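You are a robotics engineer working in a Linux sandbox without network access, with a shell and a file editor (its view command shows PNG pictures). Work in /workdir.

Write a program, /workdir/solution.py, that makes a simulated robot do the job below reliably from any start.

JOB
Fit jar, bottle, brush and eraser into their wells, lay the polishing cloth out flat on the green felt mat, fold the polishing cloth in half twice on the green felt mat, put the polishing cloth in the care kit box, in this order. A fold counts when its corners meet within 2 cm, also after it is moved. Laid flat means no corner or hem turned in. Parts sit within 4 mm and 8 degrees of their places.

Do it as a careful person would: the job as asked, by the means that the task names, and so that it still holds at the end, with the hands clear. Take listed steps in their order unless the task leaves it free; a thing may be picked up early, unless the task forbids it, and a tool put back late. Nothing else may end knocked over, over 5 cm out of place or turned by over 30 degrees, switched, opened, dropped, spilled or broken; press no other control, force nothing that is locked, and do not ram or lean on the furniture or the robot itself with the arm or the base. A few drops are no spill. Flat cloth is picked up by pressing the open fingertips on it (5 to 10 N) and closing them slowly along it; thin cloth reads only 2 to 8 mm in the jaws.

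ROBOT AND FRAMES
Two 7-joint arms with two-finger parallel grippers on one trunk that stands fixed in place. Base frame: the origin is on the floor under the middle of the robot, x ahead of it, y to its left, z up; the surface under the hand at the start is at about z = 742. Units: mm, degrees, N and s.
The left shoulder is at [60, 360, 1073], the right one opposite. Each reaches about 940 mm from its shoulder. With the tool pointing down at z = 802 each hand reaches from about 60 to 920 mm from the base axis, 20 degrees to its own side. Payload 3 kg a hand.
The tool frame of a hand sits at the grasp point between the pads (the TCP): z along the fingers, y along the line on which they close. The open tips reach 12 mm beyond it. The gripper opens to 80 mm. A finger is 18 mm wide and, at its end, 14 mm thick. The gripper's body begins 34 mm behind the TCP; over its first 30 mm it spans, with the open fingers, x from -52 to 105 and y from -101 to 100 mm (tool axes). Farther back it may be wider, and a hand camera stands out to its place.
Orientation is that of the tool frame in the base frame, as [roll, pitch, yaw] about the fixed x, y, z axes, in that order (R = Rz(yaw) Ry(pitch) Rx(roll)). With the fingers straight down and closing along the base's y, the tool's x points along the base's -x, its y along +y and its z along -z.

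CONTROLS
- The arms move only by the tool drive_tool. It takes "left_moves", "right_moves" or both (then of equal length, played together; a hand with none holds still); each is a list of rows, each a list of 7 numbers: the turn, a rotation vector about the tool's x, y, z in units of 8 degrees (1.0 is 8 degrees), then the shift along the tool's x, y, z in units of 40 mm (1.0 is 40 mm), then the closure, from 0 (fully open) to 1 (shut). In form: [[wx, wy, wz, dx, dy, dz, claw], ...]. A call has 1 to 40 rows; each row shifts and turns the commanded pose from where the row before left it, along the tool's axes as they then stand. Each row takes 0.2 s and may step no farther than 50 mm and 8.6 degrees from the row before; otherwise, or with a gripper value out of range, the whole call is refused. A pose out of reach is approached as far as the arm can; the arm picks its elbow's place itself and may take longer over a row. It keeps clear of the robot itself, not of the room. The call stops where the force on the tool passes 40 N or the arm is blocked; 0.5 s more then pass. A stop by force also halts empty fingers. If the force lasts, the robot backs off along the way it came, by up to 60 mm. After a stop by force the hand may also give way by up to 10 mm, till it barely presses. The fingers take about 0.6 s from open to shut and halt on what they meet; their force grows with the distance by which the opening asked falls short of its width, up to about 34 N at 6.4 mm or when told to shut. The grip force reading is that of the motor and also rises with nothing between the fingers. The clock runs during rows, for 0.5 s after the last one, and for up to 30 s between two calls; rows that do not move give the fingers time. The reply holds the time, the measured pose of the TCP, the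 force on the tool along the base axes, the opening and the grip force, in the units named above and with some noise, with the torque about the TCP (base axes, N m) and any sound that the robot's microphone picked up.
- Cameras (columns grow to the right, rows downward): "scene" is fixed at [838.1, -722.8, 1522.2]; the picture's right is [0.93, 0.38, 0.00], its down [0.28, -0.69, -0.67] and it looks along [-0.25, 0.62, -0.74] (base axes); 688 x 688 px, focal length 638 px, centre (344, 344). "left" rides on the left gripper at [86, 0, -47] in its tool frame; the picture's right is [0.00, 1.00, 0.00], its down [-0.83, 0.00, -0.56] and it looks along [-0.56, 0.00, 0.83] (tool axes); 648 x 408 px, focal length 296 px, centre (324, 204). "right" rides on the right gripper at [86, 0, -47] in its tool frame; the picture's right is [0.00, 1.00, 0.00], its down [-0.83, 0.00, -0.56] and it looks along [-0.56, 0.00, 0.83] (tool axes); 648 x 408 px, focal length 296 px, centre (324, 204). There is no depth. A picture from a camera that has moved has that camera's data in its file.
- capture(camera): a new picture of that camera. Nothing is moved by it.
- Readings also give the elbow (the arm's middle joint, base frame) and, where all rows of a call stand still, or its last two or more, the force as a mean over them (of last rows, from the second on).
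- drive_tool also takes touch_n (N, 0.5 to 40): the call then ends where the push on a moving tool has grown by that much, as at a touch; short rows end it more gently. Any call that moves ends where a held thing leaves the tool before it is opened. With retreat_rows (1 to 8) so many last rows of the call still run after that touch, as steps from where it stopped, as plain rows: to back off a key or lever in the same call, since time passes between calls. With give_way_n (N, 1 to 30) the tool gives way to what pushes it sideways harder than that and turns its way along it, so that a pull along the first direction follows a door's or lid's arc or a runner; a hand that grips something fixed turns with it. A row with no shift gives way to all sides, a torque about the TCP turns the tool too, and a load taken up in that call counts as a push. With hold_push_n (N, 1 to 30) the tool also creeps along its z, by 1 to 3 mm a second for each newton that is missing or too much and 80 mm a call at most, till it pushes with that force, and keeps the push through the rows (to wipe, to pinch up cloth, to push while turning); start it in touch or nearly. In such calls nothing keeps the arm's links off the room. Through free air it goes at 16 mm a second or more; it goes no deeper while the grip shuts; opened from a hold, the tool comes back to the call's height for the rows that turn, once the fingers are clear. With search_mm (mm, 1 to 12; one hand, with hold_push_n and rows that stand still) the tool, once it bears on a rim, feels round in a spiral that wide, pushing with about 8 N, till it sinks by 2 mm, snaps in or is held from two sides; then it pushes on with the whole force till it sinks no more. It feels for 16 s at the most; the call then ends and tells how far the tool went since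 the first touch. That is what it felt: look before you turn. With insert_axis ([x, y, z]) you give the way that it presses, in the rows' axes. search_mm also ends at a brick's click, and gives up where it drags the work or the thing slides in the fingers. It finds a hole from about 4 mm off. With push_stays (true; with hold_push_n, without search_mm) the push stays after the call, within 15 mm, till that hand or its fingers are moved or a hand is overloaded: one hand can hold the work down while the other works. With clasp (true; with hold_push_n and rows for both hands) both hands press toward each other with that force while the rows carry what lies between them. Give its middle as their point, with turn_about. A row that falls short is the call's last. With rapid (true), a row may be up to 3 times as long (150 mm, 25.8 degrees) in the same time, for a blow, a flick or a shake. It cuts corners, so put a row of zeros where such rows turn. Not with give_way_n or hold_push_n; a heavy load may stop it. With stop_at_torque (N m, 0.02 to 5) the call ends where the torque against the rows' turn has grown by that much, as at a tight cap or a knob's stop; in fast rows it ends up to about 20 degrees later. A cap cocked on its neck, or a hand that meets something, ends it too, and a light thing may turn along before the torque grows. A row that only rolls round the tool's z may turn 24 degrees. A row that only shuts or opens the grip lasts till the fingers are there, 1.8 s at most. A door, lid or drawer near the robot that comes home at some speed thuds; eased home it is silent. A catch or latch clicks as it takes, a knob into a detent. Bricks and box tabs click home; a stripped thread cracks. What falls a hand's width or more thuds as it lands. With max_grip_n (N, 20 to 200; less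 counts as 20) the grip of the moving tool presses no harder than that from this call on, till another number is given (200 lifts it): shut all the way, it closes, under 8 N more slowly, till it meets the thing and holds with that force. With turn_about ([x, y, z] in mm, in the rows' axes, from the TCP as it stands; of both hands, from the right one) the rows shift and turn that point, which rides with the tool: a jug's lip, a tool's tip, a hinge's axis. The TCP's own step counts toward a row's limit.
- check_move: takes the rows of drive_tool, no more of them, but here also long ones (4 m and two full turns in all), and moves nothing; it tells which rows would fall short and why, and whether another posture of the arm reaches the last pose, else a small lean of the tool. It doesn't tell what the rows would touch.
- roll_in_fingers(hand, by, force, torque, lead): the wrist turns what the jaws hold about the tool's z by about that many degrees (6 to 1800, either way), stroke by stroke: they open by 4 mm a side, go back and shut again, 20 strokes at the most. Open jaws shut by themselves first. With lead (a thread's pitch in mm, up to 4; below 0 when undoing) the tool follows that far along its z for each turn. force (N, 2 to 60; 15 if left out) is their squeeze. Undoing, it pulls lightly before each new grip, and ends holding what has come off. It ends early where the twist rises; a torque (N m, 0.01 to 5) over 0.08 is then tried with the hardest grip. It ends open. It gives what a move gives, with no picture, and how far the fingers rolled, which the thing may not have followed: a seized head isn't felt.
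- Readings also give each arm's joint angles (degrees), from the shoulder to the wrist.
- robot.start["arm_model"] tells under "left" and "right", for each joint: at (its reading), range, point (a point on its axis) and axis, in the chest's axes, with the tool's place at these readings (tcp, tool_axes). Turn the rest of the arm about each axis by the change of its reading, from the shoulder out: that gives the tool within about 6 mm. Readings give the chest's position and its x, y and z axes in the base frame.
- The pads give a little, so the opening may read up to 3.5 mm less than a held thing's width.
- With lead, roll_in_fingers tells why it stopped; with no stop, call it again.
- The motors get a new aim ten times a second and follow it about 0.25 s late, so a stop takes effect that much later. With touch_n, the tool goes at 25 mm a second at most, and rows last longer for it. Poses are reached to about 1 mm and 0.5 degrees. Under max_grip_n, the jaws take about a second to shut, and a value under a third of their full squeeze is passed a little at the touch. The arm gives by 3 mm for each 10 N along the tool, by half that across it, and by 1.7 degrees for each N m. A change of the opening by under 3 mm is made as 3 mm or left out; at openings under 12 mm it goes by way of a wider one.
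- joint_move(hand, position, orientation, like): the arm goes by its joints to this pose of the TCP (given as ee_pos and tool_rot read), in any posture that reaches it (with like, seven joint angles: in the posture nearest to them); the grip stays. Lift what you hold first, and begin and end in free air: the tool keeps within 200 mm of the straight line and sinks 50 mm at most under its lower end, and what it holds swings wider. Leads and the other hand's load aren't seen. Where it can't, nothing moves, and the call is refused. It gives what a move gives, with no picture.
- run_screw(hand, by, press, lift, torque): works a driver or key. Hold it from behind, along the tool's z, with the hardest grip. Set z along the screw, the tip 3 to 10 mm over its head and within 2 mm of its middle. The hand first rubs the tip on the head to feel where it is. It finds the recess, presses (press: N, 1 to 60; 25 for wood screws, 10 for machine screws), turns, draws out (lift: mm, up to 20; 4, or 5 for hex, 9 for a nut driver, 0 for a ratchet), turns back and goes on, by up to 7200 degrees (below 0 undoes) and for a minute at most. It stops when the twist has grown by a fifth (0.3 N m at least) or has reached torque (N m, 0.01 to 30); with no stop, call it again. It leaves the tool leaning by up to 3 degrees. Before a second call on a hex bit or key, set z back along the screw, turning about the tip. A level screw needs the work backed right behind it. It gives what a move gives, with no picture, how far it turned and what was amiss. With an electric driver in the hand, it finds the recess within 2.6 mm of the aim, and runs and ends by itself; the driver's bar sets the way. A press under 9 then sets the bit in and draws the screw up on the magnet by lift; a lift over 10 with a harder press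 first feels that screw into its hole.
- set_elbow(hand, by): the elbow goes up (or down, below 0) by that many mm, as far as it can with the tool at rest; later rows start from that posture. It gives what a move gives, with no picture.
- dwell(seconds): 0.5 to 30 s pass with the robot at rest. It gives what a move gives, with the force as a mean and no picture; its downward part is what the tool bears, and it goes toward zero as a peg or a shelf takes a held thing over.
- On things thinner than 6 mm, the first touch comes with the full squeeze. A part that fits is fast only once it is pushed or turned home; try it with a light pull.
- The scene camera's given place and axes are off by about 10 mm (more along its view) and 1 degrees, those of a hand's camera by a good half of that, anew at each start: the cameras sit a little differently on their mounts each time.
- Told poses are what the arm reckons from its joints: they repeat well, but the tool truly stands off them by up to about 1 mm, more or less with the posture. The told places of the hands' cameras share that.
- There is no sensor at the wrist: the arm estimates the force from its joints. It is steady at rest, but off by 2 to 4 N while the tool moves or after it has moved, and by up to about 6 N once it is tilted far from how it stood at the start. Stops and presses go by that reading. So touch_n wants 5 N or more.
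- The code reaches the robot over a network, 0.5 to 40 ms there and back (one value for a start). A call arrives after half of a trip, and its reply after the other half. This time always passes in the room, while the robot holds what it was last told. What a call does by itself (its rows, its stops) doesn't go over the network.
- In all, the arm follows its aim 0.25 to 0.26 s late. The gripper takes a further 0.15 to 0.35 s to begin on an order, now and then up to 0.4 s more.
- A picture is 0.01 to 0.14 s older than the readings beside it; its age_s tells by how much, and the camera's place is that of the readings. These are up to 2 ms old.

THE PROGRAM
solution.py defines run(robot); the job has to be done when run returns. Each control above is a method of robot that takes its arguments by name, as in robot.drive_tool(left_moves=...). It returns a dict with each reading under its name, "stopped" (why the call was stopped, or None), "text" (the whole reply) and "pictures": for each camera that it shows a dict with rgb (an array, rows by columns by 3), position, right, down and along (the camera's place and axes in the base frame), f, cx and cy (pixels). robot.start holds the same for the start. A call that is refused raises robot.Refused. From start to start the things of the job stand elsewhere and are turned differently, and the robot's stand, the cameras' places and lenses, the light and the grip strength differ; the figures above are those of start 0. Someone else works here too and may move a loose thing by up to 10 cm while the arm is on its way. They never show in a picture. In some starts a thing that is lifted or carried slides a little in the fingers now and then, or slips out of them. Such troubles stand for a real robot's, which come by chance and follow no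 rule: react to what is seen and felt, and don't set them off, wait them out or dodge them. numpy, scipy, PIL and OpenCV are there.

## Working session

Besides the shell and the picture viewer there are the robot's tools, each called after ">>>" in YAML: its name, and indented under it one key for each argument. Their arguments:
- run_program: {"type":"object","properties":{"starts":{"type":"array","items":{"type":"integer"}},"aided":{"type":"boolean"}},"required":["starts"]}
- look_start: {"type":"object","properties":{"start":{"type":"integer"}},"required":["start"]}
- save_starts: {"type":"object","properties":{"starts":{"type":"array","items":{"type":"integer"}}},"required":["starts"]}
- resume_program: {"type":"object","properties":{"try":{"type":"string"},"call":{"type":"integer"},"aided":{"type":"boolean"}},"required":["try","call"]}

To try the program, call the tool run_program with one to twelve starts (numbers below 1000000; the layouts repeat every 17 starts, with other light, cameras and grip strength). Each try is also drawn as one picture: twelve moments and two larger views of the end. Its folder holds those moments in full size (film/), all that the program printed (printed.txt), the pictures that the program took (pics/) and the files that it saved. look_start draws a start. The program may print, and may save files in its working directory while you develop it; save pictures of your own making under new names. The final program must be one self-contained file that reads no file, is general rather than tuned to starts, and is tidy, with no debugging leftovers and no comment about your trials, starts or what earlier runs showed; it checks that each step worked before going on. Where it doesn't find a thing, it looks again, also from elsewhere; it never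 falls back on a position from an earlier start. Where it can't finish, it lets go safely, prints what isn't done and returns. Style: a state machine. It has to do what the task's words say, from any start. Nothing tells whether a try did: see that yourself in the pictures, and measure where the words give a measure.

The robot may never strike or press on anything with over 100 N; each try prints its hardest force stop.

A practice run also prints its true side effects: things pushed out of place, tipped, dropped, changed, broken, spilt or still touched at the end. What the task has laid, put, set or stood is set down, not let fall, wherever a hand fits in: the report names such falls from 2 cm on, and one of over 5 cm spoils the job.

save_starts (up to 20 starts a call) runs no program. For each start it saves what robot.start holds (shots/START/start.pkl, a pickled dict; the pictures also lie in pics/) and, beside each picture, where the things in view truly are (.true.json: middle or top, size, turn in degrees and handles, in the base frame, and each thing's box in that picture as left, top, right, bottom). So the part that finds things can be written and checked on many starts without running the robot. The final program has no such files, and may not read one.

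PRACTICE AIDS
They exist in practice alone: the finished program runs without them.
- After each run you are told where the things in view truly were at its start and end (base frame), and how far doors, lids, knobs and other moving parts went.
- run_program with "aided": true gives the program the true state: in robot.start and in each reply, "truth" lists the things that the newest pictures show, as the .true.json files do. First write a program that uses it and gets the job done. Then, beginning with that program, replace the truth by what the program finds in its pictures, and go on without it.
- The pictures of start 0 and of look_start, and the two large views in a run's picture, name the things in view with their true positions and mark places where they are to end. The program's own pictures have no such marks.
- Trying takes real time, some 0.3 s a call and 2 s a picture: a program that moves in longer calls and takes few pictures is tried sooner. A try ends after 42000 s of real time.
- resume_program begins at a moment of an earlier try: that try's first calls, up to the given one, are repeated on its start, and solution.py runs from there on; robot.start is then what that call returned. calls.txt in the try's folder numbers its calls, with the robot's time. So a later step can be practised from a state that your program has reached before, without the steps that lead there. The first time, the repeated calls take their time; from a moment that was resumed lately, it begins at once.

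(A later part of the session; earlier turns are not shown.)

View /workdir/v/a.jpg

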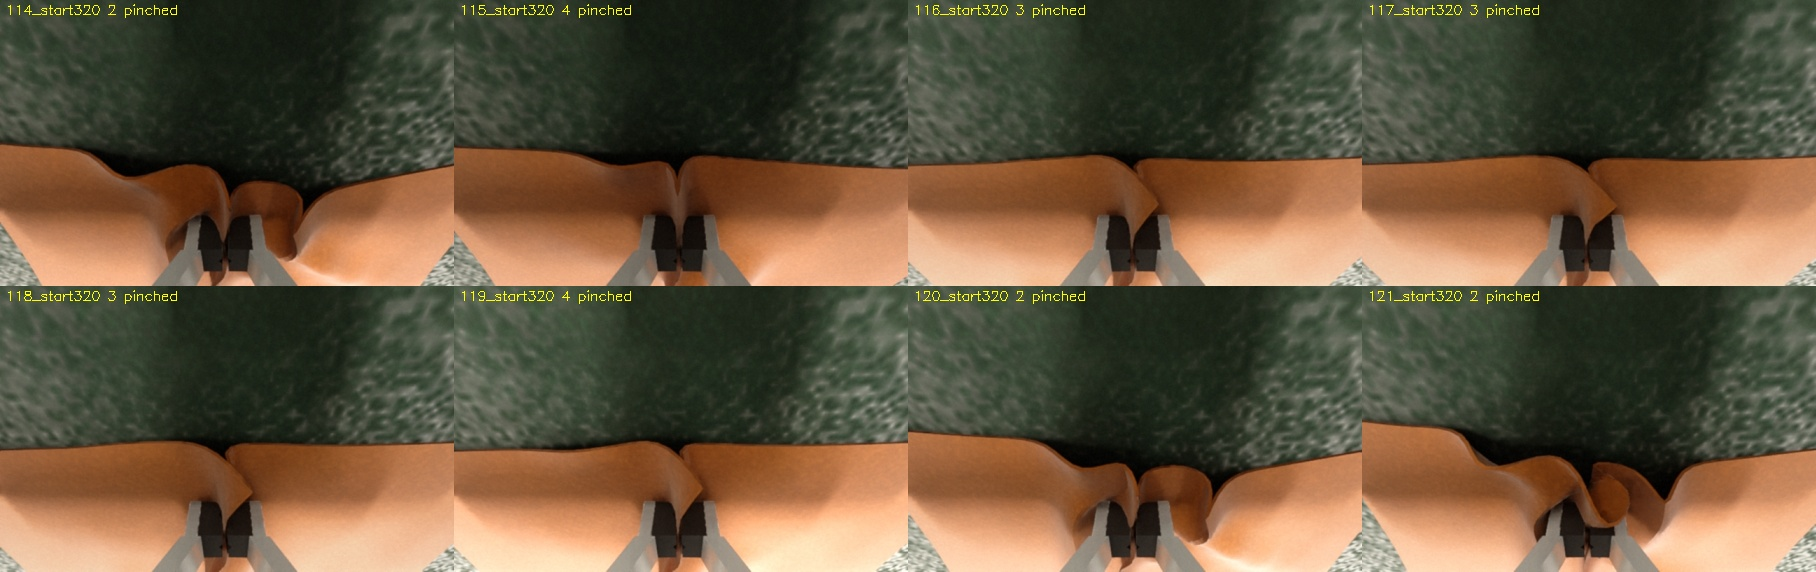

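```bash
cd /workdir && ls && wc -l m_*.py keep_108.py && cat build.py
```

```text
__pycache__
at.py
build.py
counts
cp1.py
cz.py
dev.py
dev_drop.py
devjob.py
dry.py
e1.py
e2.py
e3.py
e4.py
ed.py
f1.py
f1s.py
f1t.py
f2t.py
fs.py
g2.py
geo.py
gr.py
hs.py
keep_108.py
lay.py
lib0.py
lp.py
ls
m_cloth.py
m_fabric.py
m_head.py
m_job.py
m_main.py
m_motion.py
m_plan.py
m_things.py
m_vision.py
mont.py
mp.py
ms.py
mz.py
nt.py
off.py
old_cloth1.txt
old_cloth10.txt
old_cloth11.txt
old_cloth2.txt
old_cloth3.txt
old_cloth4.txt
old_cloth5.txt
old_cloth6.txt
old_cloth7.txt
old_cloth8.txt
old_cloth9.txt
old_job9.txt
ov.py
pics
pk.py
pk2.py
pl1.py
pt.py
pu.py
pv.py
rect.py
rep.py
rt.py
runs
s1.py
s2.py
sc.py
shots
sil.py
sk.py
sk2.py
sk3.py
sm.py
sm1.py
sn.py
so.py
solution.py
sp.py
sq.py
st.py
start0
sv.py
t1.py
t10.py
t11.py
t12.py
t13.py
t14.py
t15.py
t16.py
t17.py
t18.py
t2.py
t3.py
t4.py
t5.py
t6.py
t7.py
t8.py
t9.py
t_plan.py
tf.py
tl.py
tl2.py
tp.py
tr.py
tv.py
tv2.py
tv3.py
tv4.py
tx.py
v
v2.sh
vw.py
wb.py
x1.py
x10.py
x11.py
x12.py
x13.py
x14.py
x15.py
x16.py
x17.py
x18.py
x19.py
x2.py
x20.py
x21.py
x22.py
x3.py
x4.py
x5.py
x6.py
x7.py
x8.py
x9.py
xlib.py
zm.py
zs.py
zz.py
   454 m_cloth.py
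   105 m_fabric.py
    14 m_head.py
   385 m_job.py
    33 m_main.py
   182 m_motion.py
   181 m_plan.py
    86 m_things.py
   415 m_vision.py
  1861 keep_108.py
  3716 total
"""python3 build.py [dev [resume_run_dir [state]]]"""
import sys,os
names=[n for n in('head','motion','things','plan','vision','fabric','job','cloth','main') if os.path.exists(f'/workdir/m_{n}.py')]
parts=[open(f'/workdir/m_{n}.py').read().strip('\n') for n in names]
src='\n\n\n'.join(parts)+'\n'
if len(sys.argv)>1:
    src+='\n\nRESUME=%r\nSTOP=%r\n'%(sys.argv[2:],os.environ.get('STOP',''))+open('/workdir/devjob.py').read()+''.join(open(f).read() for f in os.environ.get('EXTRA','').split())
open('/workdir/solution.py','w').write(src)
compile(src,'solution.py','exec'); print(len(src.split('\n')),'lines')
```

```bash
cd /workdir && cat m_cloth.py
```

```text
# ---------------------------------------------------------------------------
# The cloth
# ---------------------------------------------------------------------------

HALF = CLOTH_SIDE / 2
CLOTH_GRIP_N = 20
PINCH_GAP = 57
GATHERED_GAP = 22
SCOOPED_GAP = 16
SCOOP_REACH = 47
NEAT_SCOOP = {"left": (4.6, 9.0), "right": (3.0, SCOOPED_GAP)}
JOG_DISTANCE = 70
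TRAY_CORNER = vec(-TRAY_SIZE[0], TRAY_SIZE[1]) / 2
BUNCH_ASIDE = -40
AHEAD, LEFT, BACK, RIGHT = 0.0, 90.0, 180.0, -90.0
SIDE = {"left": 1, "right": -1}
PRESSING_HAND = np.vstack([HAND_BODY, finger_points(FULL_OPENING)])
CLOTH_STEPS = ("lay the cloth flat", "fold it once", "fold it a second time", "put it in the box")
DRAW_Z = 808.0
DRAW_PATH = ((-115, 180), (-110, 103), (-70, 33), (-5, -10), (58, -55))
TRAIL = 115.0

# How far the fingertips are aimed below the face of flat cloth; the arm gives, with about 2 N for each mm.
STROKE_DEPTH = 5.0
SLIDE_DEPTH = 3.3
PINCH_DEPTH = 4.4
SCOOP_DEPTH = {"left": 6.6, "right": 4.4}
PAT_DEPTH = -1.1

# The ways of both hands with the cloth: how far along (the second fold's as a share of its way) and how high.
CORNER_LIFT = ((0, 800), (0, 825), (15, 792), (30, 766), (-30, 762))
FIRST_LIFT = ((0, 800), (0, 830), (-50, 900))
FIRST_LAY = ((-20, 880), (40, 830), (100, 785), (130, 763))
SECOND_LIFT = ((0.04, 792),)
SECOND_LAY = ((0.19, 812), (0.38, 830), (0.61, 822), (0.81, 794), (0.93, 777), (1, 766))


def touching(pose):
    """The pose at the height where the fingertips just meet flat cloth."""
    return at_height(pose, MAT_Z + TIP_LENGTH + 2.5 + pose[4] / 10)


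def handiest(spot, z, yaw):
    """The hand and upright pose, at yaw or half a turn from it, that reach a spot with the most to spare."""
    choices = [(hand, vec(*spot, z, wrap(yaw) + flip, 0, 0)) for hand, flip in product(HANDS, (0, -180, 180))]
    return max(choices, key=lambda choice: min(reach_margin(*choice), 40))


def drawn_apart(poses):
    """Poses high over those of both hands, with more room between them."""
    back = vec(*80 * heading(poses["right"][3]), 0, 0, 0, 0)
    return {"left": at_height(poses["left"], TRAVEL_Z), "right": at_height(poses["right"], TRAVEL_Z) - back}


class ClothWork(PartStates):
    """Looking at the cloth, sliding it and pinching it."""

    cloth = None

    @property
    def home(self):
        """Where the cloth's middle should be for folding."""
        return vec(self.mat.origin[0] - MAT_SIZE[0] / 2 + HALF + 14, 100)

    @property
    def tray(self):
        return self.box @ Frame.upright(*TRAY_CENTRE, 0, 0)

    @property
    def stroke_ends(self):
        """How far to the right and to the left the fingers can draw the cloth."""
        return {RIGHT: self.box.origin[1] + BOX_SIZE[1] / 2 + 75, LEFT: self.mat.origin[1] + 365}

    def see_cloth(self, level=MAT_Z + 2):
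        """Looks from above, from one place after another, till the cloth's whole rim has been seen."""
        target = self.cloth.centre if self.cloth else self.mat((0, 270, 0))[:2]
        views = []
        for turn, elsewhere in ((0, (0, 0)), (40, (0, 300)), (-40, (-60, -300)), (0, (-250, 0)), (70, (0, 0))):
            views.append(self.unscreened(self.look_at(target - (40, 0), 1030, turn)))
            cloth = Silhouette(views, self.mat.origin, level)
            if cloth.whole:
                self.cloth = cloth
                return cloth
            target = (cloth.centre + cloth.cut.mean(axis=0)) / 2 if cloth.found else self.mat((*elsewhere, 0))[:2]
        raise GiveUp("the cloth was not found")

    def cloth_stayed(self, hand, slack):
        return self.cloth.stayed(self.unscreened(self.look(hand)), slack)

    def hover(self, poses, height, **options):
        """Takes the hands to that height over the cloth. Returns why they stopped, or None."""
        return self.arms.move({hand: [raised(touching(pose), height)] for hand, pose in poses.items()}, **options)

    def bear_down(self, poses, depth):
        """Presses the fingertips on the cloth, by one depth or by one for each hand. Returns the aims."""
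        self.hover(poses, 3, step=15, rest=0)
        depths = depth if isinstance(depth, dict) else dict.fromkeys(poses, depth)
        pressed = {hand: raised(touching(pose), -depths[hand]) for hand, pose in poses.items()}
        self.arms.move({hand: [pose] for hand, pose in pressed.items()}, step=3)
        return pressed

    def plan_slide(self, start, end):
        """The hand and poses that get farthest along a slide; start and end are x, y and the hand's yaw."""
        fence = Obstacle(self.mat @ Frame.upright(0, MAT_SIZE[1] / 2 + 115, 0, 0), (500, 100), 0, TRAVEL_Z)
        obstacles, choices = self.obstacles() + [fence], []
        for hand, flip, pitch in product(HANDS, (-180, 0, 180), (0, 10, 18)):
            poses = [touching(vec(x, y, 0, yaw + flip, pitch, 0)) for x, y, yaw in np.linspace(start, end, 21)]
            margins = [min(reach_margin(hand, pose), 3 * clearance(Frame.of_tool(pose)(PRESSING_HAND), obstacles) - 15)
                       for pose in poses]
            count = next((k for k, margin in enumerate(margins) if margin < 0), len(poses))
            if count > 1:
                twist = abs(poses[count // 2][3] - bearing(poses[count // 2][:2] - SHOULDERS[hand][:2]))
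                merit = count - pitch / 20 + min(40, *margins[:count]) / 40 - twist / 400
                choices.append((merit, hand, poses[0], poses[count - 1]))
        return max(choices, key=lambda choice: choice[0])[1:] if choices else None

    def slide_cloth(self, start, end, depth=SLIDE_DEPTH):
        """Slides the cloth under the open fingertips, if it still lies where it did."""
        plan, arms = self.plan_slide(start, end), self.arms
        if plan is None:
            return
        hand, first, last = plan
        self.bring(hand, at_height(first, TRAVEL_Z))
        if not self.cloth_stayed(hand, 20):
            return
        arms.go(hand, raised(first, 45), rest=0)
        height = self.bear_down({hand: first}, depth)[hand][2]
        arms.go(hand, at_height(last, height), step=25, turn=5, rest=0)
        arms.go(hand, raised(arms.aim[hand], 50), step=30, rest=0)
        self.cloth.centre = self.cloth.centre + (last - first)[:2] * 0.8

    def stroke(self, way, aside):
        """Draws the cloth along the mat by its leading edge; what trails behind unrolls on the felt."""
        cloth = self.cloth
        point, facing = cloth.edge(way + cloth.yaw, aside)
        point = point - heading(facing) * 18
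        end = vec(point[0] + self.home[0] - cloth.centre[0], self.stroke_ends[way], way)
        self.slide_cloth(vec(*point, facing), end, STROKE_DEPTH)

    def work_fingers(self, poses, goal, drift=(0, 0)):
        """Takes the fingers of pressed hands slowly to an opening; the hands drift by so much for each mm of it."""
        arms, first = self.arms, max(map(self.arms.opening, poses))

        def paths(gaps):
            return {hand: [pose + (first - gap) * vec(*drift, 0, 0, 0, 0) for gap in gaps] for hand, pose in poses.items()}

        for _ in range(8):
            now = max(map(arms.opening, poses), key=lambda opening: abs(opening - goal))
            if abs(now - goal) < 3:
                break
            gaps = np.linspace(now, goal, 1 + round(abs(now - goal) / 5))[1:]
            if arms.play(paths(gaps), dict.fromkeys(poses, gaps), max_grip_n=200):
                arms.move(paths([max(map(arms.opening, poses))]), gaps={hand: arms.opening(hand) for hand in poses})

    def shut_on_cloth(self, poses, height, force=CLOTH_GRIP_N):
        """Takes the pressure off the mat, with the hands at that height over the cloth, and shuts the fingers."""
        for _ in range(3):
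            if not self.hover(poses, height, step=4):
                break
        for _ in range(4):
            stopped = self.arms.set_gap(dict.fromkeys(poses, 0), max_grip_n=force)
            if not stopped and all(self.arms.opening(hand) < 10 for hand in poses):
                break

    def spread_out(self, poses, gap, depth, drift=(0, 0)):
        """Opens the fingers while they press lightly, which spreads a ridge or a curl flat, and lifts them off."""
        self.work_fingers(self.bear_down(poses, depth), gap, drift)
        self.lift_off(poses)

    def pinch(self, poses):
        """Gathers a ridge of cloth in each hand. Returns whether all hold one; if not, the cloth is spread again."""
        self.work_fingers(self.bear_down(poses, PINCH_DEPTH), GATHERED_GAP)
        self.shut_on_cloth(poses, 1.5)
        if self.holding_cloth(poses):
            return True
        self.unpinch(poses)
        return False

    def unpinch(self, poses):
        self.arms.set_gap(dict.fromkeys(poses, GATHERED_GAP))
        self.spread_out(poses, PINCH_GAP, PINCH_DEPTH)

    def lift_off(self, hands=HANDS):
        self.arms.move({hand: [raised(self.arms.aim[hand], 45)] for hand in hands}, step=15, rest=0)

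    def part_hands(self):
        self.arms.move({hand: [pose] for hand, pose in drawn_apart(self.arms.aim).items()}, rest=0)

    def holding_cloth(self, hands):
        """Whether each of the hands has two layers or more between its fingers."""
        return all(1.6 < self.arms.opening(hand) < 10 for hand in hands)

    def bring_both(self, poses, gap):
        """Brings both hands to their poses over the cloth, if it still lies where it did. Returns whether it does."""
        self.arms.travel(drawn_apart(poses), dict.fromkeys(HANDS, gap))
        stayed = all(self.cloth_stayed(hand, 13) for hand in HANDS)
        if stayed:
            self.arms.move({hand: [pose] for hand, pose in poses.items()}, step=30)
        return stayed

    def carry_cloth(self, poses, way, rows, **options):
        """Moves both upright hands from their poses along way, to the lengths and heights in rows."""
        self.arms.move({hand: [vec(*pose[:2] + way * along, z, *pose[3:5], 0) for along, z in rows]
                        for hand, pose in poses.items()}, **options)

    def square_corner(self, direction, floor):
        """Closes the fingers on the floor across the open corner, which pushes back the layers that stand out."""
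        arms, rim = self.arms, self.cloth.rim
        out, side = heading(direction), heading(direction + 90)
        tip = (rim @ out).max()
        across = rim[np.abs(rim @ out - tip + 20) < 1.5] @ side
        spot, wide = out * (tip - 11) + side * (across.max() + across.min()) / 2, min(FULL_OPENING, np.ptp(across) + 14)
        hand, pose = handiest(spot, floor + TIP_LENGTH, direction)
        if hand_clearance(raised(pose, 5), wide, self.obstacles()) < 1:
            return
        self.bring(hand, at_height(pose, 850), wide)
        if not self.cloth_stayed(hand, 8):
            return
        low = raised(pose, -1.2)
        arms.go(hand, raised(pose, 30), step=30, rest=0)
        arms.go(hand, raised(pose, 5), step=12, rest=0)
        arms.go(hand, low, step=3)
        for gap in (40, 30, 20):
            self.work_fingers({hand: low}, gap)
            arms.set_gap({hand: wide}, rows=2)
        arms.go(hand, raised(pose, 60), step=25, rest=0)


class ClothStates(ClothWork):
    """The states that smooth the cloth, fold it and put it away. Each returns the next state."""

    strokes = 0
    scoops = 0
    jogs = 0
    steps_done = 0

    def study_cloth(self):
        cloth = self.see_cloth()
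        self.steps_done = int(cloth.flat)
        if not cloth.spread:
            return self.smooth_cloth
        if np.any(np.abs(cloth.centre - self.home) > (15, 30)) or abs(cloth.yaw) > 8:
            return self.centre_cloth
        return self.fold_once if cloth.flat else self.free_corner

    def smooth_cloth(self):
        cloth = self.cloth
        way = RIGHT if cloth.centre[1] > sum(self.stroke_ends.values()) / 2 else LEFT
        bunched = cloth.share < 0.5
        self.stroke(way, BUNCH_ASIDE if bunched and way == RIGHT else (0, 0, 70, 70, -70, -70)[self.strokes % 6])
        self.strokes += 1
        return self.study_cloth

    def free_corner(self):
        """Lifts the cloth near a corner that is tucked in till the tuck drops open, and lays the corner down trailing."""
        cloth = self.cloth
        corner = cloth.worst_corner()[1]
        way = LEFT if corner[1] < cloth.centre[1] else RIGHT
        hand, pose = handiest(corner + 100 * unit(cloth.centre - corner), TRAVEL_Z, cloth.yaw)
        poses = {hand: pose}
        if reach_margin(hand, touching(pose)) < 0 or hand_clearance(raised(touching(pose), 5), PINCH_GAP, self.obstacles()) < 1:
            return self.smooth_cloth
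        self.bring(hand, pose, PINCH_GAP)
        if self.cloth_stayed(hand, 13) and self.pinch(poses):
            self.carry_cloth(poses, heading(way), CORNER_LIFT, step=15)
            self.unpinch({hand: self.arms.aim[hand]})
        return self.study_cloth

    def centre_cloth(self):
        """Draws the flat cloth to where it is folded, by the edge that leads on the way there."""
        cloth = self.cloth
        way = 90 * round(bearing(self.home - cloth.centre) / 90)
        reach = 70 if way == AHEAD else HALF - 25
        self.slide_cloth(vec(*cloth.centre + heading(way + cloth.yaw) * reach, way + cloth.yaw),
                         vec(*self.home + heading(way) * reach, way))
        return self.study_cloth

    def fold_once(self):
        """Pinches the middle line, lifts it till the halves hang together, and lays them down toward the robot."""
        arms = self.arms
        near_left, near_right, far_right, far_left = self.cloth.corners(self.cloth.yaw)
        left, right = (near_left + far_left) / 2, (near_right + far_right) / 2
        yaw = bearing(right - left)
        inward = heading(yaw + RIGHT)
        poses = {"left": vec(*left + 35 * heading(yaw), MAT_Z + 45, yaw, 0, 0),
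                 "right": vec(*right - 35 * heading(yaw), MAT_Z + 45, yaw + 180, 0, 0)}
        if not self.bring_both(poses, PINCH_GAP):
            return self.study_cloth
        if not self.pinch(poses):
            self.part_hands()
            return self.study_cloth
        self.carry_cloth(poses, inward, FIRST_LIFT, step=22, rest=2)
        self.carry_cloth(poses, inward, FIRST_LAY, step=15, rest=0)
        arms.set_gap(dict.fromkeys(HANDS, 24))
        self.lift_off()
        self.part_hands()
        self.cloth.centre = self.cloth.centre + 70 * inward
        return self.place_strip

    def place_strip(self):
        """Slides the once folded cloth to where both hands reach all along it."""
        cloth, goal = self.see_cloth(), self.home + (-82, 28)
        if not cloth.folded(1):
            return self.study_cloth
        self.steps_done = 2
        within_reach = all(reach_margin(hand, touching(pose)) > 2 for hand, pose in self.scoop_poses().items())
        if within_reach and abs(cloth.yaw) < 4 and -8 < cloth.centre[0] - goal[0] < 45 and -50 < cloth.centre[1] - goal[1] < 15:
            return self.fold_twice
        self.slide_cloth(vec(*cloth.centre, cloth.yaw), vec(*goal, 0))
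        return self.place_strip

    def scoop_poses(self):
        """Both hands back to back at the strip's right end, each with one finger on the cloth and one on the mat."""
        cloth, poses = self.cloth, {}
        inward, open_side = heading(cloth.yaw + LEFT), cloth.edge(cloth.yaw, -100, 60)[0]
        for hand, inset, pitch, turn in (("left", 24, 15, -180), ("right", 134, 20, 0)):
            hem = cloth.edge(cloth.yaw + RIGHT, 35 * SIDE[hand], 50)[0]
            spot = open_side - inset * heading(cloth.yaw) + inward * ((hem - open_side) @ inward + SCOOP_REACH - PINCH_GAP / 2)
            poses[hand] = vec(*spot, MAT_Z + 45, cloth.yaw + turn, pitch, -3.5 * SIDE[hand])
        return poses

    def layer_left_lying(self, pinched):
        """Whether cloth still lies on the mat where the left hand has lifted the strip's end."""
        spots = Frame.upright(*pinched[:2], MAT_Z + 2, self.cloth.yaw)(lattice(np.arange(-20, 10, 2), np.arange(-28, -15, 2), (0,)))
        view = self.look("left")
        pixels = view.project(spots)
        shown = view.lookup(view.clear, pixels)
        return np.sum(view.lookup(redness(view), pixels)[shown] > 0.07) > 0.12 * shown.sum()

    def scooped_neatly(self, pinched):
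        """Whether each hand holds the layers of the strip's end and no more. After some tries more is let pass."""
        self.scoops += 1
        slack = 0.4 * np.clip(self.scoops - 4, 0, 4)
        return (all(low - slack < self.arms.opening(hand) < high + slack for hand, (low, high) in NEAT_SCOOP.items())
                and not self.layer_left_lying(pinched))

    def fold_twice(self):
        """Scoops up both layers at the strip's right end and lays them on its left end."""
        cloth, arms, poses = self.cloth, self.arms, self.scoop_poses()
        inward = heading(cloth.yaw + LEFT)
        if not self.bring_both(poses, PINCH_GAP):
            return self.place_strip
        self.work_fingers(self.bear_down(poses, SCOOP_DEPTH), SCOOPED_GAP, inward / 2)
        held = {hand: pose + vec(*inward * (PINCH_GAP - 12) / 2, 0, 0, 0, 0) for hand, pose in poses.items()}
        self.shut_on_cloth(held, 0)
        way = inward * ((cloth.edge(cloth.yaw + LEFT)[0] - (held["left"] + held["right"])[:2] / 2) @ inward - 43)
        self.carry_cloth(held, way, SECOND_LIFT, step=18)
        if not self.scooped_neatly(held["left"]):
            self.hover(held, 4, step=15)
            self.work_fingers(dict(arms.aim), PINCH_GAP, inward / 2)
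            self.lift_off()
            self.part_hands()
            return self.place_strip
        self.carry_cloth(held, way, SECOND_LAY, step=18)
        self.work_fingers(dict(arms.aim), 50, -inward / 2)
        self.lift_off()
        pats = {hand: pose * (1, 1, 1, 1, 1, 0) + vec(*way - 25 * inward, 0, 0, 0, 0) for hand, pose in held.items()}
        arms.move({hand: [at_height(pose, MAT_Z + 60)] for hand, pose in pats.items()}, step=25, gaps=dict.fromkeys(HANDS, 6))
        self.spread_out(pats, 60, PAT_DEPTH, -inward / 2)
        self.part_hands()
        cloth.centre = cloth.centre + 85 * inward
        return self.place_packet

    def place_packet(self):
        """Slides the twice folded cloth to where the way into the box begins."""
        cloth, start = self.see_cloth(MAT_Z + 6), self.tray((-5, 320, 0))[:2]
        if cloth.folded(1):
            return self.place_strip
        if not cloth.folded(2):
            raise GiveUp("the second fold is not neat")
        self.steps_done = 3
        if np.all(np.abs(cloth.centre - start) < (15, 30)) and abs(cloth.yaw) < 10:
            return self.square_packet
        self.slide_cloth(vec(*cloth.centre, cloth.yaw), vec(*start, 0))
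        return self.place_packet

    def square_packet(self):
        self.square_corner(self.cloth.yaw + 45, MAT_Z)
        return self.take_packet

    def take_packet(self):
        """Shuts the fingers across the corner where the two creases meet."""
        arms, cloth = self.arms, self.see_cloth(MAT_Z + 6)
        _, tip, _, far = cloth.corners(cloth.yaw)
        pose = touching(vec(*tip + 18 * unit(far - tip), 0, bearing(far - tip), 0, 0))
        self.bring("right", at_height(pose, TRAVEL_Z))
        if not self.cloth_stayed("right", 10):
            return self.place_packet
        arms.go("right", raised(pose, 35), rest=0)
        self.work_fingers(self.bear_down({"right": pose}, SLIDE_DEPTH), GATHERED_GAP)
        self.shut_on_cloth({"right": pose}, -0.5, 200)
        if self.holding_cloth(["right"]):
            return self.stow_packet
        arms.go("right", raised(pose, 50), gap=FULL_OPENING)
        return self.take_packet

    def stow_packet(self):
        """Draws the folded cloth over the box's wall. Its layers stay in line as long as it trails and never hangs."""
        arms = self.arms
        start = arms.aim["right"]
        tail, poses = start[:2] + TRAIL * heading(start[3]), [at_height(start, 785)]
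        stops = [start[:2], *self.tray(np.insert(DRAW_PATH, 2, 0, axis=1))[:, :2]]
        for point in np.vstack([np.linspace(first, last, 2 + int(np.linalg.norm(last - first) / 14))[1:] for first, last in zip(stops, stops[1:])]):
            tail = point + TRAIL * unit(tail - point)
            pose = vec(*point, DRAW_Z, bearing(tail - point), -15, 0)
            poses.append(raised(pose, max(0.0, 10 - hand_clearance(pose, 0, self.obstacles()))))
        arms.go("right", *poses, step=16, rest=2)
        arms.set_gap({"right": 24})
        clear = arms.aim["right"] + vec(*-25 * heading(poses[-1][3]), 35, 0, 0, 0)
        arms.go("right", clear, raised(clear, 40), step=15)
        return self.check_packet

    def check_packet(self):
        """Sees whether the folded cloth lies in the tray, with its open corner in the tray's corner."""
        view = self.look_at(self.tray((-20, 0, 0)), 1000)
        self.check_box(view)
        cloth = Silhouette([self.unscreened(view)], self.mat.origin, TRAY_FLOOR + 6)
        rim = self.tray.inverse()(np.insert(cloth.rim, 2, 0, axis=1))[:, :2]
        if not cloth.found or np.abs(rim.mean(axis=0)).max() > TRAY_SIZE[0] / 2:
            return self.place_packet
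        self.cloth = cloth
        if self.jogs < 2 and np.linalg.norm(rim - TRAY_CORNER, axis=1).min() > 12:
            return self.jog_packet
        if not cloth.folded(2) or np.any(np.abs(rim) > np.abs(TRAY_CORNER) + 15):
            raise GiveUp("the cloth does not lie neatly in the box")
        self.steps_done = 4
        return self.check_parts

    def jog_packet(self):
        """Slides the folded cloth into a corner of the tray, whose walls push back the layers that stand out."""
        arms, cloth = self.arms, self.cloth
        goal = self.tray((*TRAY_CORNER - JOG_DISTANCE * np.sign(TRAY_CORNER), 0))[:2]
        first, last = (vec(*middle + 20 * heading(yaw - 45), TRAY_FLOOR + TIP_LENGTH + 3, yaw - 45, 0, 0)
                       for middle, yaw in ((cloth.centre, cloth.yaw), (goal, self.box.yaw)))
        self.bring("right", at_height(first, TRAVEL_Z), 60)
        if self.cloth_stayed("right", 25):
            arms.go("right", raised(first, 12), step=25, rest=0)
            arms.go("right", first, step=4)
            arms.go("right", last, step=8, rest=2)
            arms.go("right", raised(last, 15), raised(last, 60), step=15, rest=0)
            self.jogs += 1
        return self.check_packet

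    def check_parts(self):
        """Sees, from as many sides as it takes, that every part still sits in its well."""
        doubtful = PARTS
        for turn in (0, 70, 140, -60):
            view = self.look_at(self.box((100, 0, 0)), 905, turn)
            self.check_box(view)
            doubtful = [part for part in doubtful if not self.sits_in_well(part, [view])]
            if not doubtful:
                break
        self.seated = [part for part in PARTS if part not in doubtful]
        return None
```

```bash
cd /workdir && cat x20.py; echo -------; cat x22.py; echo -------; cat xlib.py; echo ------; cat m_fabric.py; echo ------; diff m_cloth.py old_cloth11.txt
```

```text
def sweep(self,far,r,tag):
    arms=self.arms; SPY.tag=tag
    cloth=self.see_cloth(MAT_Z+6); direction=cloth.yaw-135; out=heading(direction)
    u,v=heading(cloth.yaw+180),heading(cloth.yaw-90)
    corner=u*(cloth.rim@u).max()+v*(cloth.rim@v).max()
    SPY.say('   > corner',corner,'missing',np.linalg.norm(cloth.rim-corner,axis=1).min())
    pin=corner-out*far
    def at(gap,depth): return touching(vec(*pin+out*(gap/2+7),0,direction+90,0,-r))+vec(0,0,-depth+(gap/2+7)*math.sin(math.radians(r)),0,0,0)
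    self.bring('right',at_height(at(6,0),TRAVEL_Z),6)
    arms.go('right',at(6,-40),rest=0); arms.go('right',at(6,-3),step=15,rest=0); arms.go('right',at(6,1.5),step=3)
    gaps=np.linspace(6,80,16)[1:]
    arms.play({'right':[at(g,1.5) for g in gaps]},{'right':gaps},max_grip_n=200)
    arms.go('right',at(80,-50),step=15)
def run(robot):
    self=restore(robot,'square_packet'); self.arms.reading=robot.start; V=next_variant(); print('variant',V)
    sweep(self,*[(108,7),(98,4.5),(112,3.5)][V%3],'a')
    SPY.tag='b'; self.see_cloth(MAT_Z+6)
    state=self.square_packet
    while state and state!=self.check_parts:
        SPY.tag=state.__name__; SPY.say('== '+SPY.tag); state=state()
-------
def stow_lead(self,lead,z=DRAW_Z):
    arms = self.arms
    start = arms.aim["right"]
    tail, poses = start[:2] + TRAIL * heading(start[3]), [at_height(start, 785)]
    stops = [start[:2], *self.tray(np.insert(DRAW_PATH, 2, 0, axis=1))[:, :2]]
    for point in np.vstack([np.linspace(first, last, 2 + int(np.linalg.norm(last - first) / 14))[1:] for first, last in zip(stops, stops[1:])]):
        tail = point + TRAIL * unit(tail - point)
        y=self.tray.inverse()((*point,0))[1]
        pose = vec(*point, z, bearing(tail - point)+np.interp(y,(30,110),(lead,0)), -15, 0)
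        poses.append(raised(pose, max(0.0, 10 - hand_clearance(pose, 0, self.obstacles()))))
    arms.go("right", *poses, step=16, rest=2)
    arms.set_gap({"right": 24})
    clear = arms.aim["right"] + vec(*-25 * heading(poses[-1][3]), 35, 0, 0, 0)
    arms.go("right", clear, raised(clear, 40), step=15)
def run(robot):
    self=restore(robot,'square_packet'); arms=self.arms; arms.reading=robot.start; V=next_variant(); print('variant',V)
    sw,lead=[(1,14),(0,14),(1,25),(0,25)][V]
    if sw: sweep(self,112,3.5,'a')
    SPY.say('== take_packet'); SPY.tag='take'; self.take_packet(); stow_lead(self,lead)
    state=self.check_packet
    while state and state!=self.check_parts:
        SPY.tag=state.__name__; SPY.say('== '+SPY.tag); state=state()
-------

START=int(os.getcwd().split('start')[-1].split('/')[0])
def next_variant():
    import fcntl
    with open('/workdir/counts/%d'%START,'a+') as f:
        fcntl.flock(f,fcntl.LOCK_EX); f.seek(0); n=len(f.read()); f.write('x')
    return n
def restore(robot,state,src='109',n=-1):
    global SPY
    SPY=spy=Spy(robot); job=Job(spy)
    f=sorted(glob.glob('/workdir/runs/%s_start%d/snap_*_%s.pkl'%(src,START,state)),key=lambda f:float(f.split('snap_')[1].split('_')[0]))[n]
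    job.__dict__.update(unpick(open(f,'rb'),spy)[1]); return job
------
# ---------------------------------------------------------------------------
# The looks of the cloth
# ---------------------------------------------------------------------------

CLOTH_SIDE = 302.0


def redness(view):
    red, green, blue = cv2.split(view.colours)
    return np.minimum(red - green, 3 * (green - blue)) / (red + green + 0.05)


class Silhouette:
    """The cloth from above: the largest patch of ground that is orange in every view that shows it."""

    def __init__(self, views, centre, level=MAT_Z + 2):
        origin = np.round(centre[:2]) - (400, 560)
        ground = lattice(origin[0] + np.arange(800), origin[1] + np.arange(1120), (level,)).reshape(1120, 800, 3)
        seen, bare = np.zeros((2, *ground.shape[:2]), bool)
        for view in views:
            pixels = view.project(ground).astype(np.float32)
            shown = view.lookup(view.clear, pixels)
            seen |= shown
            bare |= shown & (cv2.remap(redness(view), pixels, None, cv2.INTER_LINEAR) < 0.07)
        mask = cv2.morphologyEx((seen & ~bare).astype(np.uint8), cv2.MORPH_OPEN, np.ones((3, 3)))
        contours = cv2.findContours(mask, cv2.RETR_EXTERNAL, cv2.CHAIN_APPROX_NONE)[0]
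        contour = max(contours, key=cv2.contourArea, default=np.zeros((1, 1, 2), np.int32))
        inside = cv2.fillPoly(np.zeros_like(mask), [contour], 1)
        self.level = level
        self.rim = contour[:, 0] + origin
        self.points = ground[inside > 0][:, :2]
        self.centre = self.points.mean(axis=0)
        self.share = len(self.points) / CLOTH_SIDE ** 2
        hidden = ndimage.binary_dilation(~seen, iterations=3)[contour[:, 0, 1], contour[:, 0, 0]]
        self.cut = self.rim[hidden]

    @property
    def found(self):
        return self.share > 0.08

    @property
    def whole(self):
        return self.found and len(self.cut) < 15

    @property
    def yaw(self):
        """The turn of the smallest rectangle round it, between -45 and 45 degrees."""
        return wrap(cv2.minAreaRect(self.rim.astype(np.float32))[2], 90)

    def extent(self, direction):
        return np.ptp(self.rim @ heading(direction))

    def edge(self, direction, aside=0.0, length=110.0):
        """The middle and the outward bearing of a stretch of the rim that faces in direction."""
        out, left = heading(direction), heading(direction + 90)
        local = (self.rim - self.centre) @ np.c_[left, out] - (aside, 0)
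        stations = np.arange(-length / 2, length / 2 + 1, 5)
        depths = [local[np.abs(local[:, 0] - station) < 2, 1].max(initial=-np.inf) for station in stations]
        met = np.isfinite(depths)
        slope, depth = np.polyfit(stations[met], np.array(depths)[met], 1)
        return self.centre + left * aside + out * depth, direction - math.degrees(math.atan(slope))

    def corners(self, yaw):
        """Its outermost points: near left, near right, far right and far left."""
        return np.array([self.rim[np.argmax(self.rim @ heading(yaw + turn))] for turn in (135, 225, 315, 45)])

    def behind_corner(self, direction, depth):
        """The point that far behind the corner that faces in direction, and the cloth's width a little behind that."""
        out, side = heading(direction), heading(direction + 90)
        level = (self.rim @ out).max() - depth
        across = self.rim[np.abs(self.rim @ out - level + 9) < 1.5] @ side
        return out * level + side * (across.max() + across.min()) / 2, np.ptp(across)

    def worst_corner(self):
        """Of the points where its edges would meet, the one farthest off the rim: how far, the point, its bearing."""
        found = []
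        for direction in self.yaw + np.arange(0, 360, 90):
            (first, facing), (second, turned_facing) = self.edge(direction, 80, 60), self.edge(direction + 90, -80, 60)
            normals = np.array([heading(facing), heading(turned_facing)])
            point = np.linalg.lstsq(normals, np.sum(normals * (first, second), axis=1), rcond=None)[0]
            found.append((np.linalg.norm(self.rim - point, axis=1).min(), point, direction + 45))
        return max(found, key=lambda corner: corner[0])

    @property
    def spread(self):
        return self.share > 0.985

    @property
    def flat(self):
        return self.spread and self.worst_corner()[0] < 7

    def folded(self, times):
        """Whether it has the outline of a cloth folded in half so many times."""
        short, long = sorted(self.extent(self.yaw + turn) for turn in (0, 90))
        if times == 1:
            return 0.47 < self.share < 0.59 and short < 172 and 285 < long < 328
        return 0.22 < self.share < 0.34 and long < 190

    def stayed(self, view, slack):
        """Whether a later picture still shows cloth all over it, but for slack along the rim."""
        points = self.points[::23]
        points = points[[cv2.pointPolygonTest(self.rim.astype(np.float32), point.tolist(), True) > slack for point in points]]
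        pixels = view.project(np.insert(points, 2, self.level, axis=1))
        shown = view.lookup(view.clear, pixels)
        return np.sum(view.lookup(redness(view), pixels)[shown] < 0.07) < 8 + 0.01 * shown.sum()
------
13c13,15
< TRAY_CORNER = vec(-TRAY_SIZE[0], TRAY_SIZE[1]) / 2
---
> TRAY_CORNER = vec(TRAY_SIZE[0], -TRAY_SIZE[1]) / 2
> CORNER_GRIP = 26
> LEADING = -135.0
20c22
< DRAW_PATH = ((-115, 180), (-110, 103), (-70, 33), (-5, -10), (58, -55))
---
> DRAW_PATH = ((-115, 180), (-110, 103), (-75, 30), (-20, -18), (38, -62))
118c120
<         """Slides the cloth under the open fingertips, if it still lies where it did."""
---
>         """Slides the cloth under the open fingertips, if it still lies where it did. Returns how far that turned it."""
121c123
<             return
---
>             return 0
125c127
<             return
---
>             return 0
130a133
>         return last[3] - first[3]
208,212c211
<         arms, rim = self.arms, self.cloth.rim
<         out, side = heading(direction), heading(direction + 90)
<         tip = (rim @ out).max()
<         across = rim[np.abs(rim @ out - tip + 20) < 1.5] @ side
<         spot, wide = out * (tip - 11) + side * (across.max() + across.min()) / 2, min(FULL_OPENING, np.ptp(across) + 14)
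---
>         arms, (spot, width) = self.arms, self.cloth.behind_corner(direction, 11)
213a213
>         wide = min(FULL_OPENING, width + 14)
235a236
>     open_corner = None
361a363
>         self.open_corner = cloth.yaw + 45
365c367
<         """Slides the twice folded cloth to where the way into the box begins."""
---
>         """Slides the twice folded cloth to where the way into the box begins, and turns its open corner to lead."""
372c374,376
<         if np.all(np.abs(cloth.centre - start) < (15, 30)) and abs(cloth.yaw) < 10:
---
>         self.open_corner += wrap(cloth.yaw + 45 - self.open_corner, 90)
>         turn = wrap(LEADING - self.open_corner)
>         if np.all(np.abs(cloth.centre - start) < (15, 30)) and abs(turn) < 10:
374c378
<         self.slide_cloth(vec(*cloth.centre, cloth.yaw), vec(*start, 0))
---
>         self.open_corner += self.slide_cloth(vec(*cloth.centre, cloth.yaw), vec(*start, cloth.yaw + np.clip(turn, -100, 100)))
378c382
<         self.square_corner(self.cloth.yaw + 45, MAT_Z)
---
>         self.square_corner(self.open_corner, MAT_Z)
382c386
<         """Shuts the fingers across the corner where the two creases meet."""
---
>         """Shuts the fingers across the open corner, which keeps its four layers together."""
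384,385c388
<         _, tip, _, far = cloth.corners(cloth.yaw)
<         pose = touching(vec(*tip + 18 * unit(far - tip), 0, bearing(far - tip), 0, 0))
---
>         pose = touching(vec(*cloth.behind_corner(cloth.yaw + LEADING, CORNER_GRIP)[0], 0, cloth.yaw + LEADING + 180, 0, 0))
408c411
<         arms.set_gap({"right": 24})
---
>         arms.set_gap({"right": 36})
432,434c435,441
<         goal = self.tray((*TRAY_CORNER - JOG_DISTANCE * np.sign(TRAY_CORNER), 0))[:2]
<         first, last = (vec(*middle + 20 * heading(yaw - 45), TRAY_FLOOR + TIP_LENGTH + 3, yaw - 45, 0, 0)
<                        for middle, yaw in ((cloth.centre, cloth.yaw), (goal, self.box.yaw)))
---
>         middle = np.clip(self.tray.inverse()((*cloth.centre, 0))[:2], -35, 35)
>         goal = TRAY_CORNER - JOG_DISTANCE * np.sign(TRAY_CORNER)
>         first, last = (vec(*self.tray((*spot, 0))[:2] + 12 * heading(yaw - 45), TRAY_FLOOR + TIP_LENGTH + 3, yaw, 0, 0)
>                        for spot, yaw in ((middle, cloth.yaw), (goal, self.box.yaw)))
>         self.jogs += 1
>         if min(hand_clearance(raised(pose, 3), 60, self.obstacles()) for pose in (first, last)) < 1:
>             return self.check_packet
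441d447
<             self.jogs += 1
```

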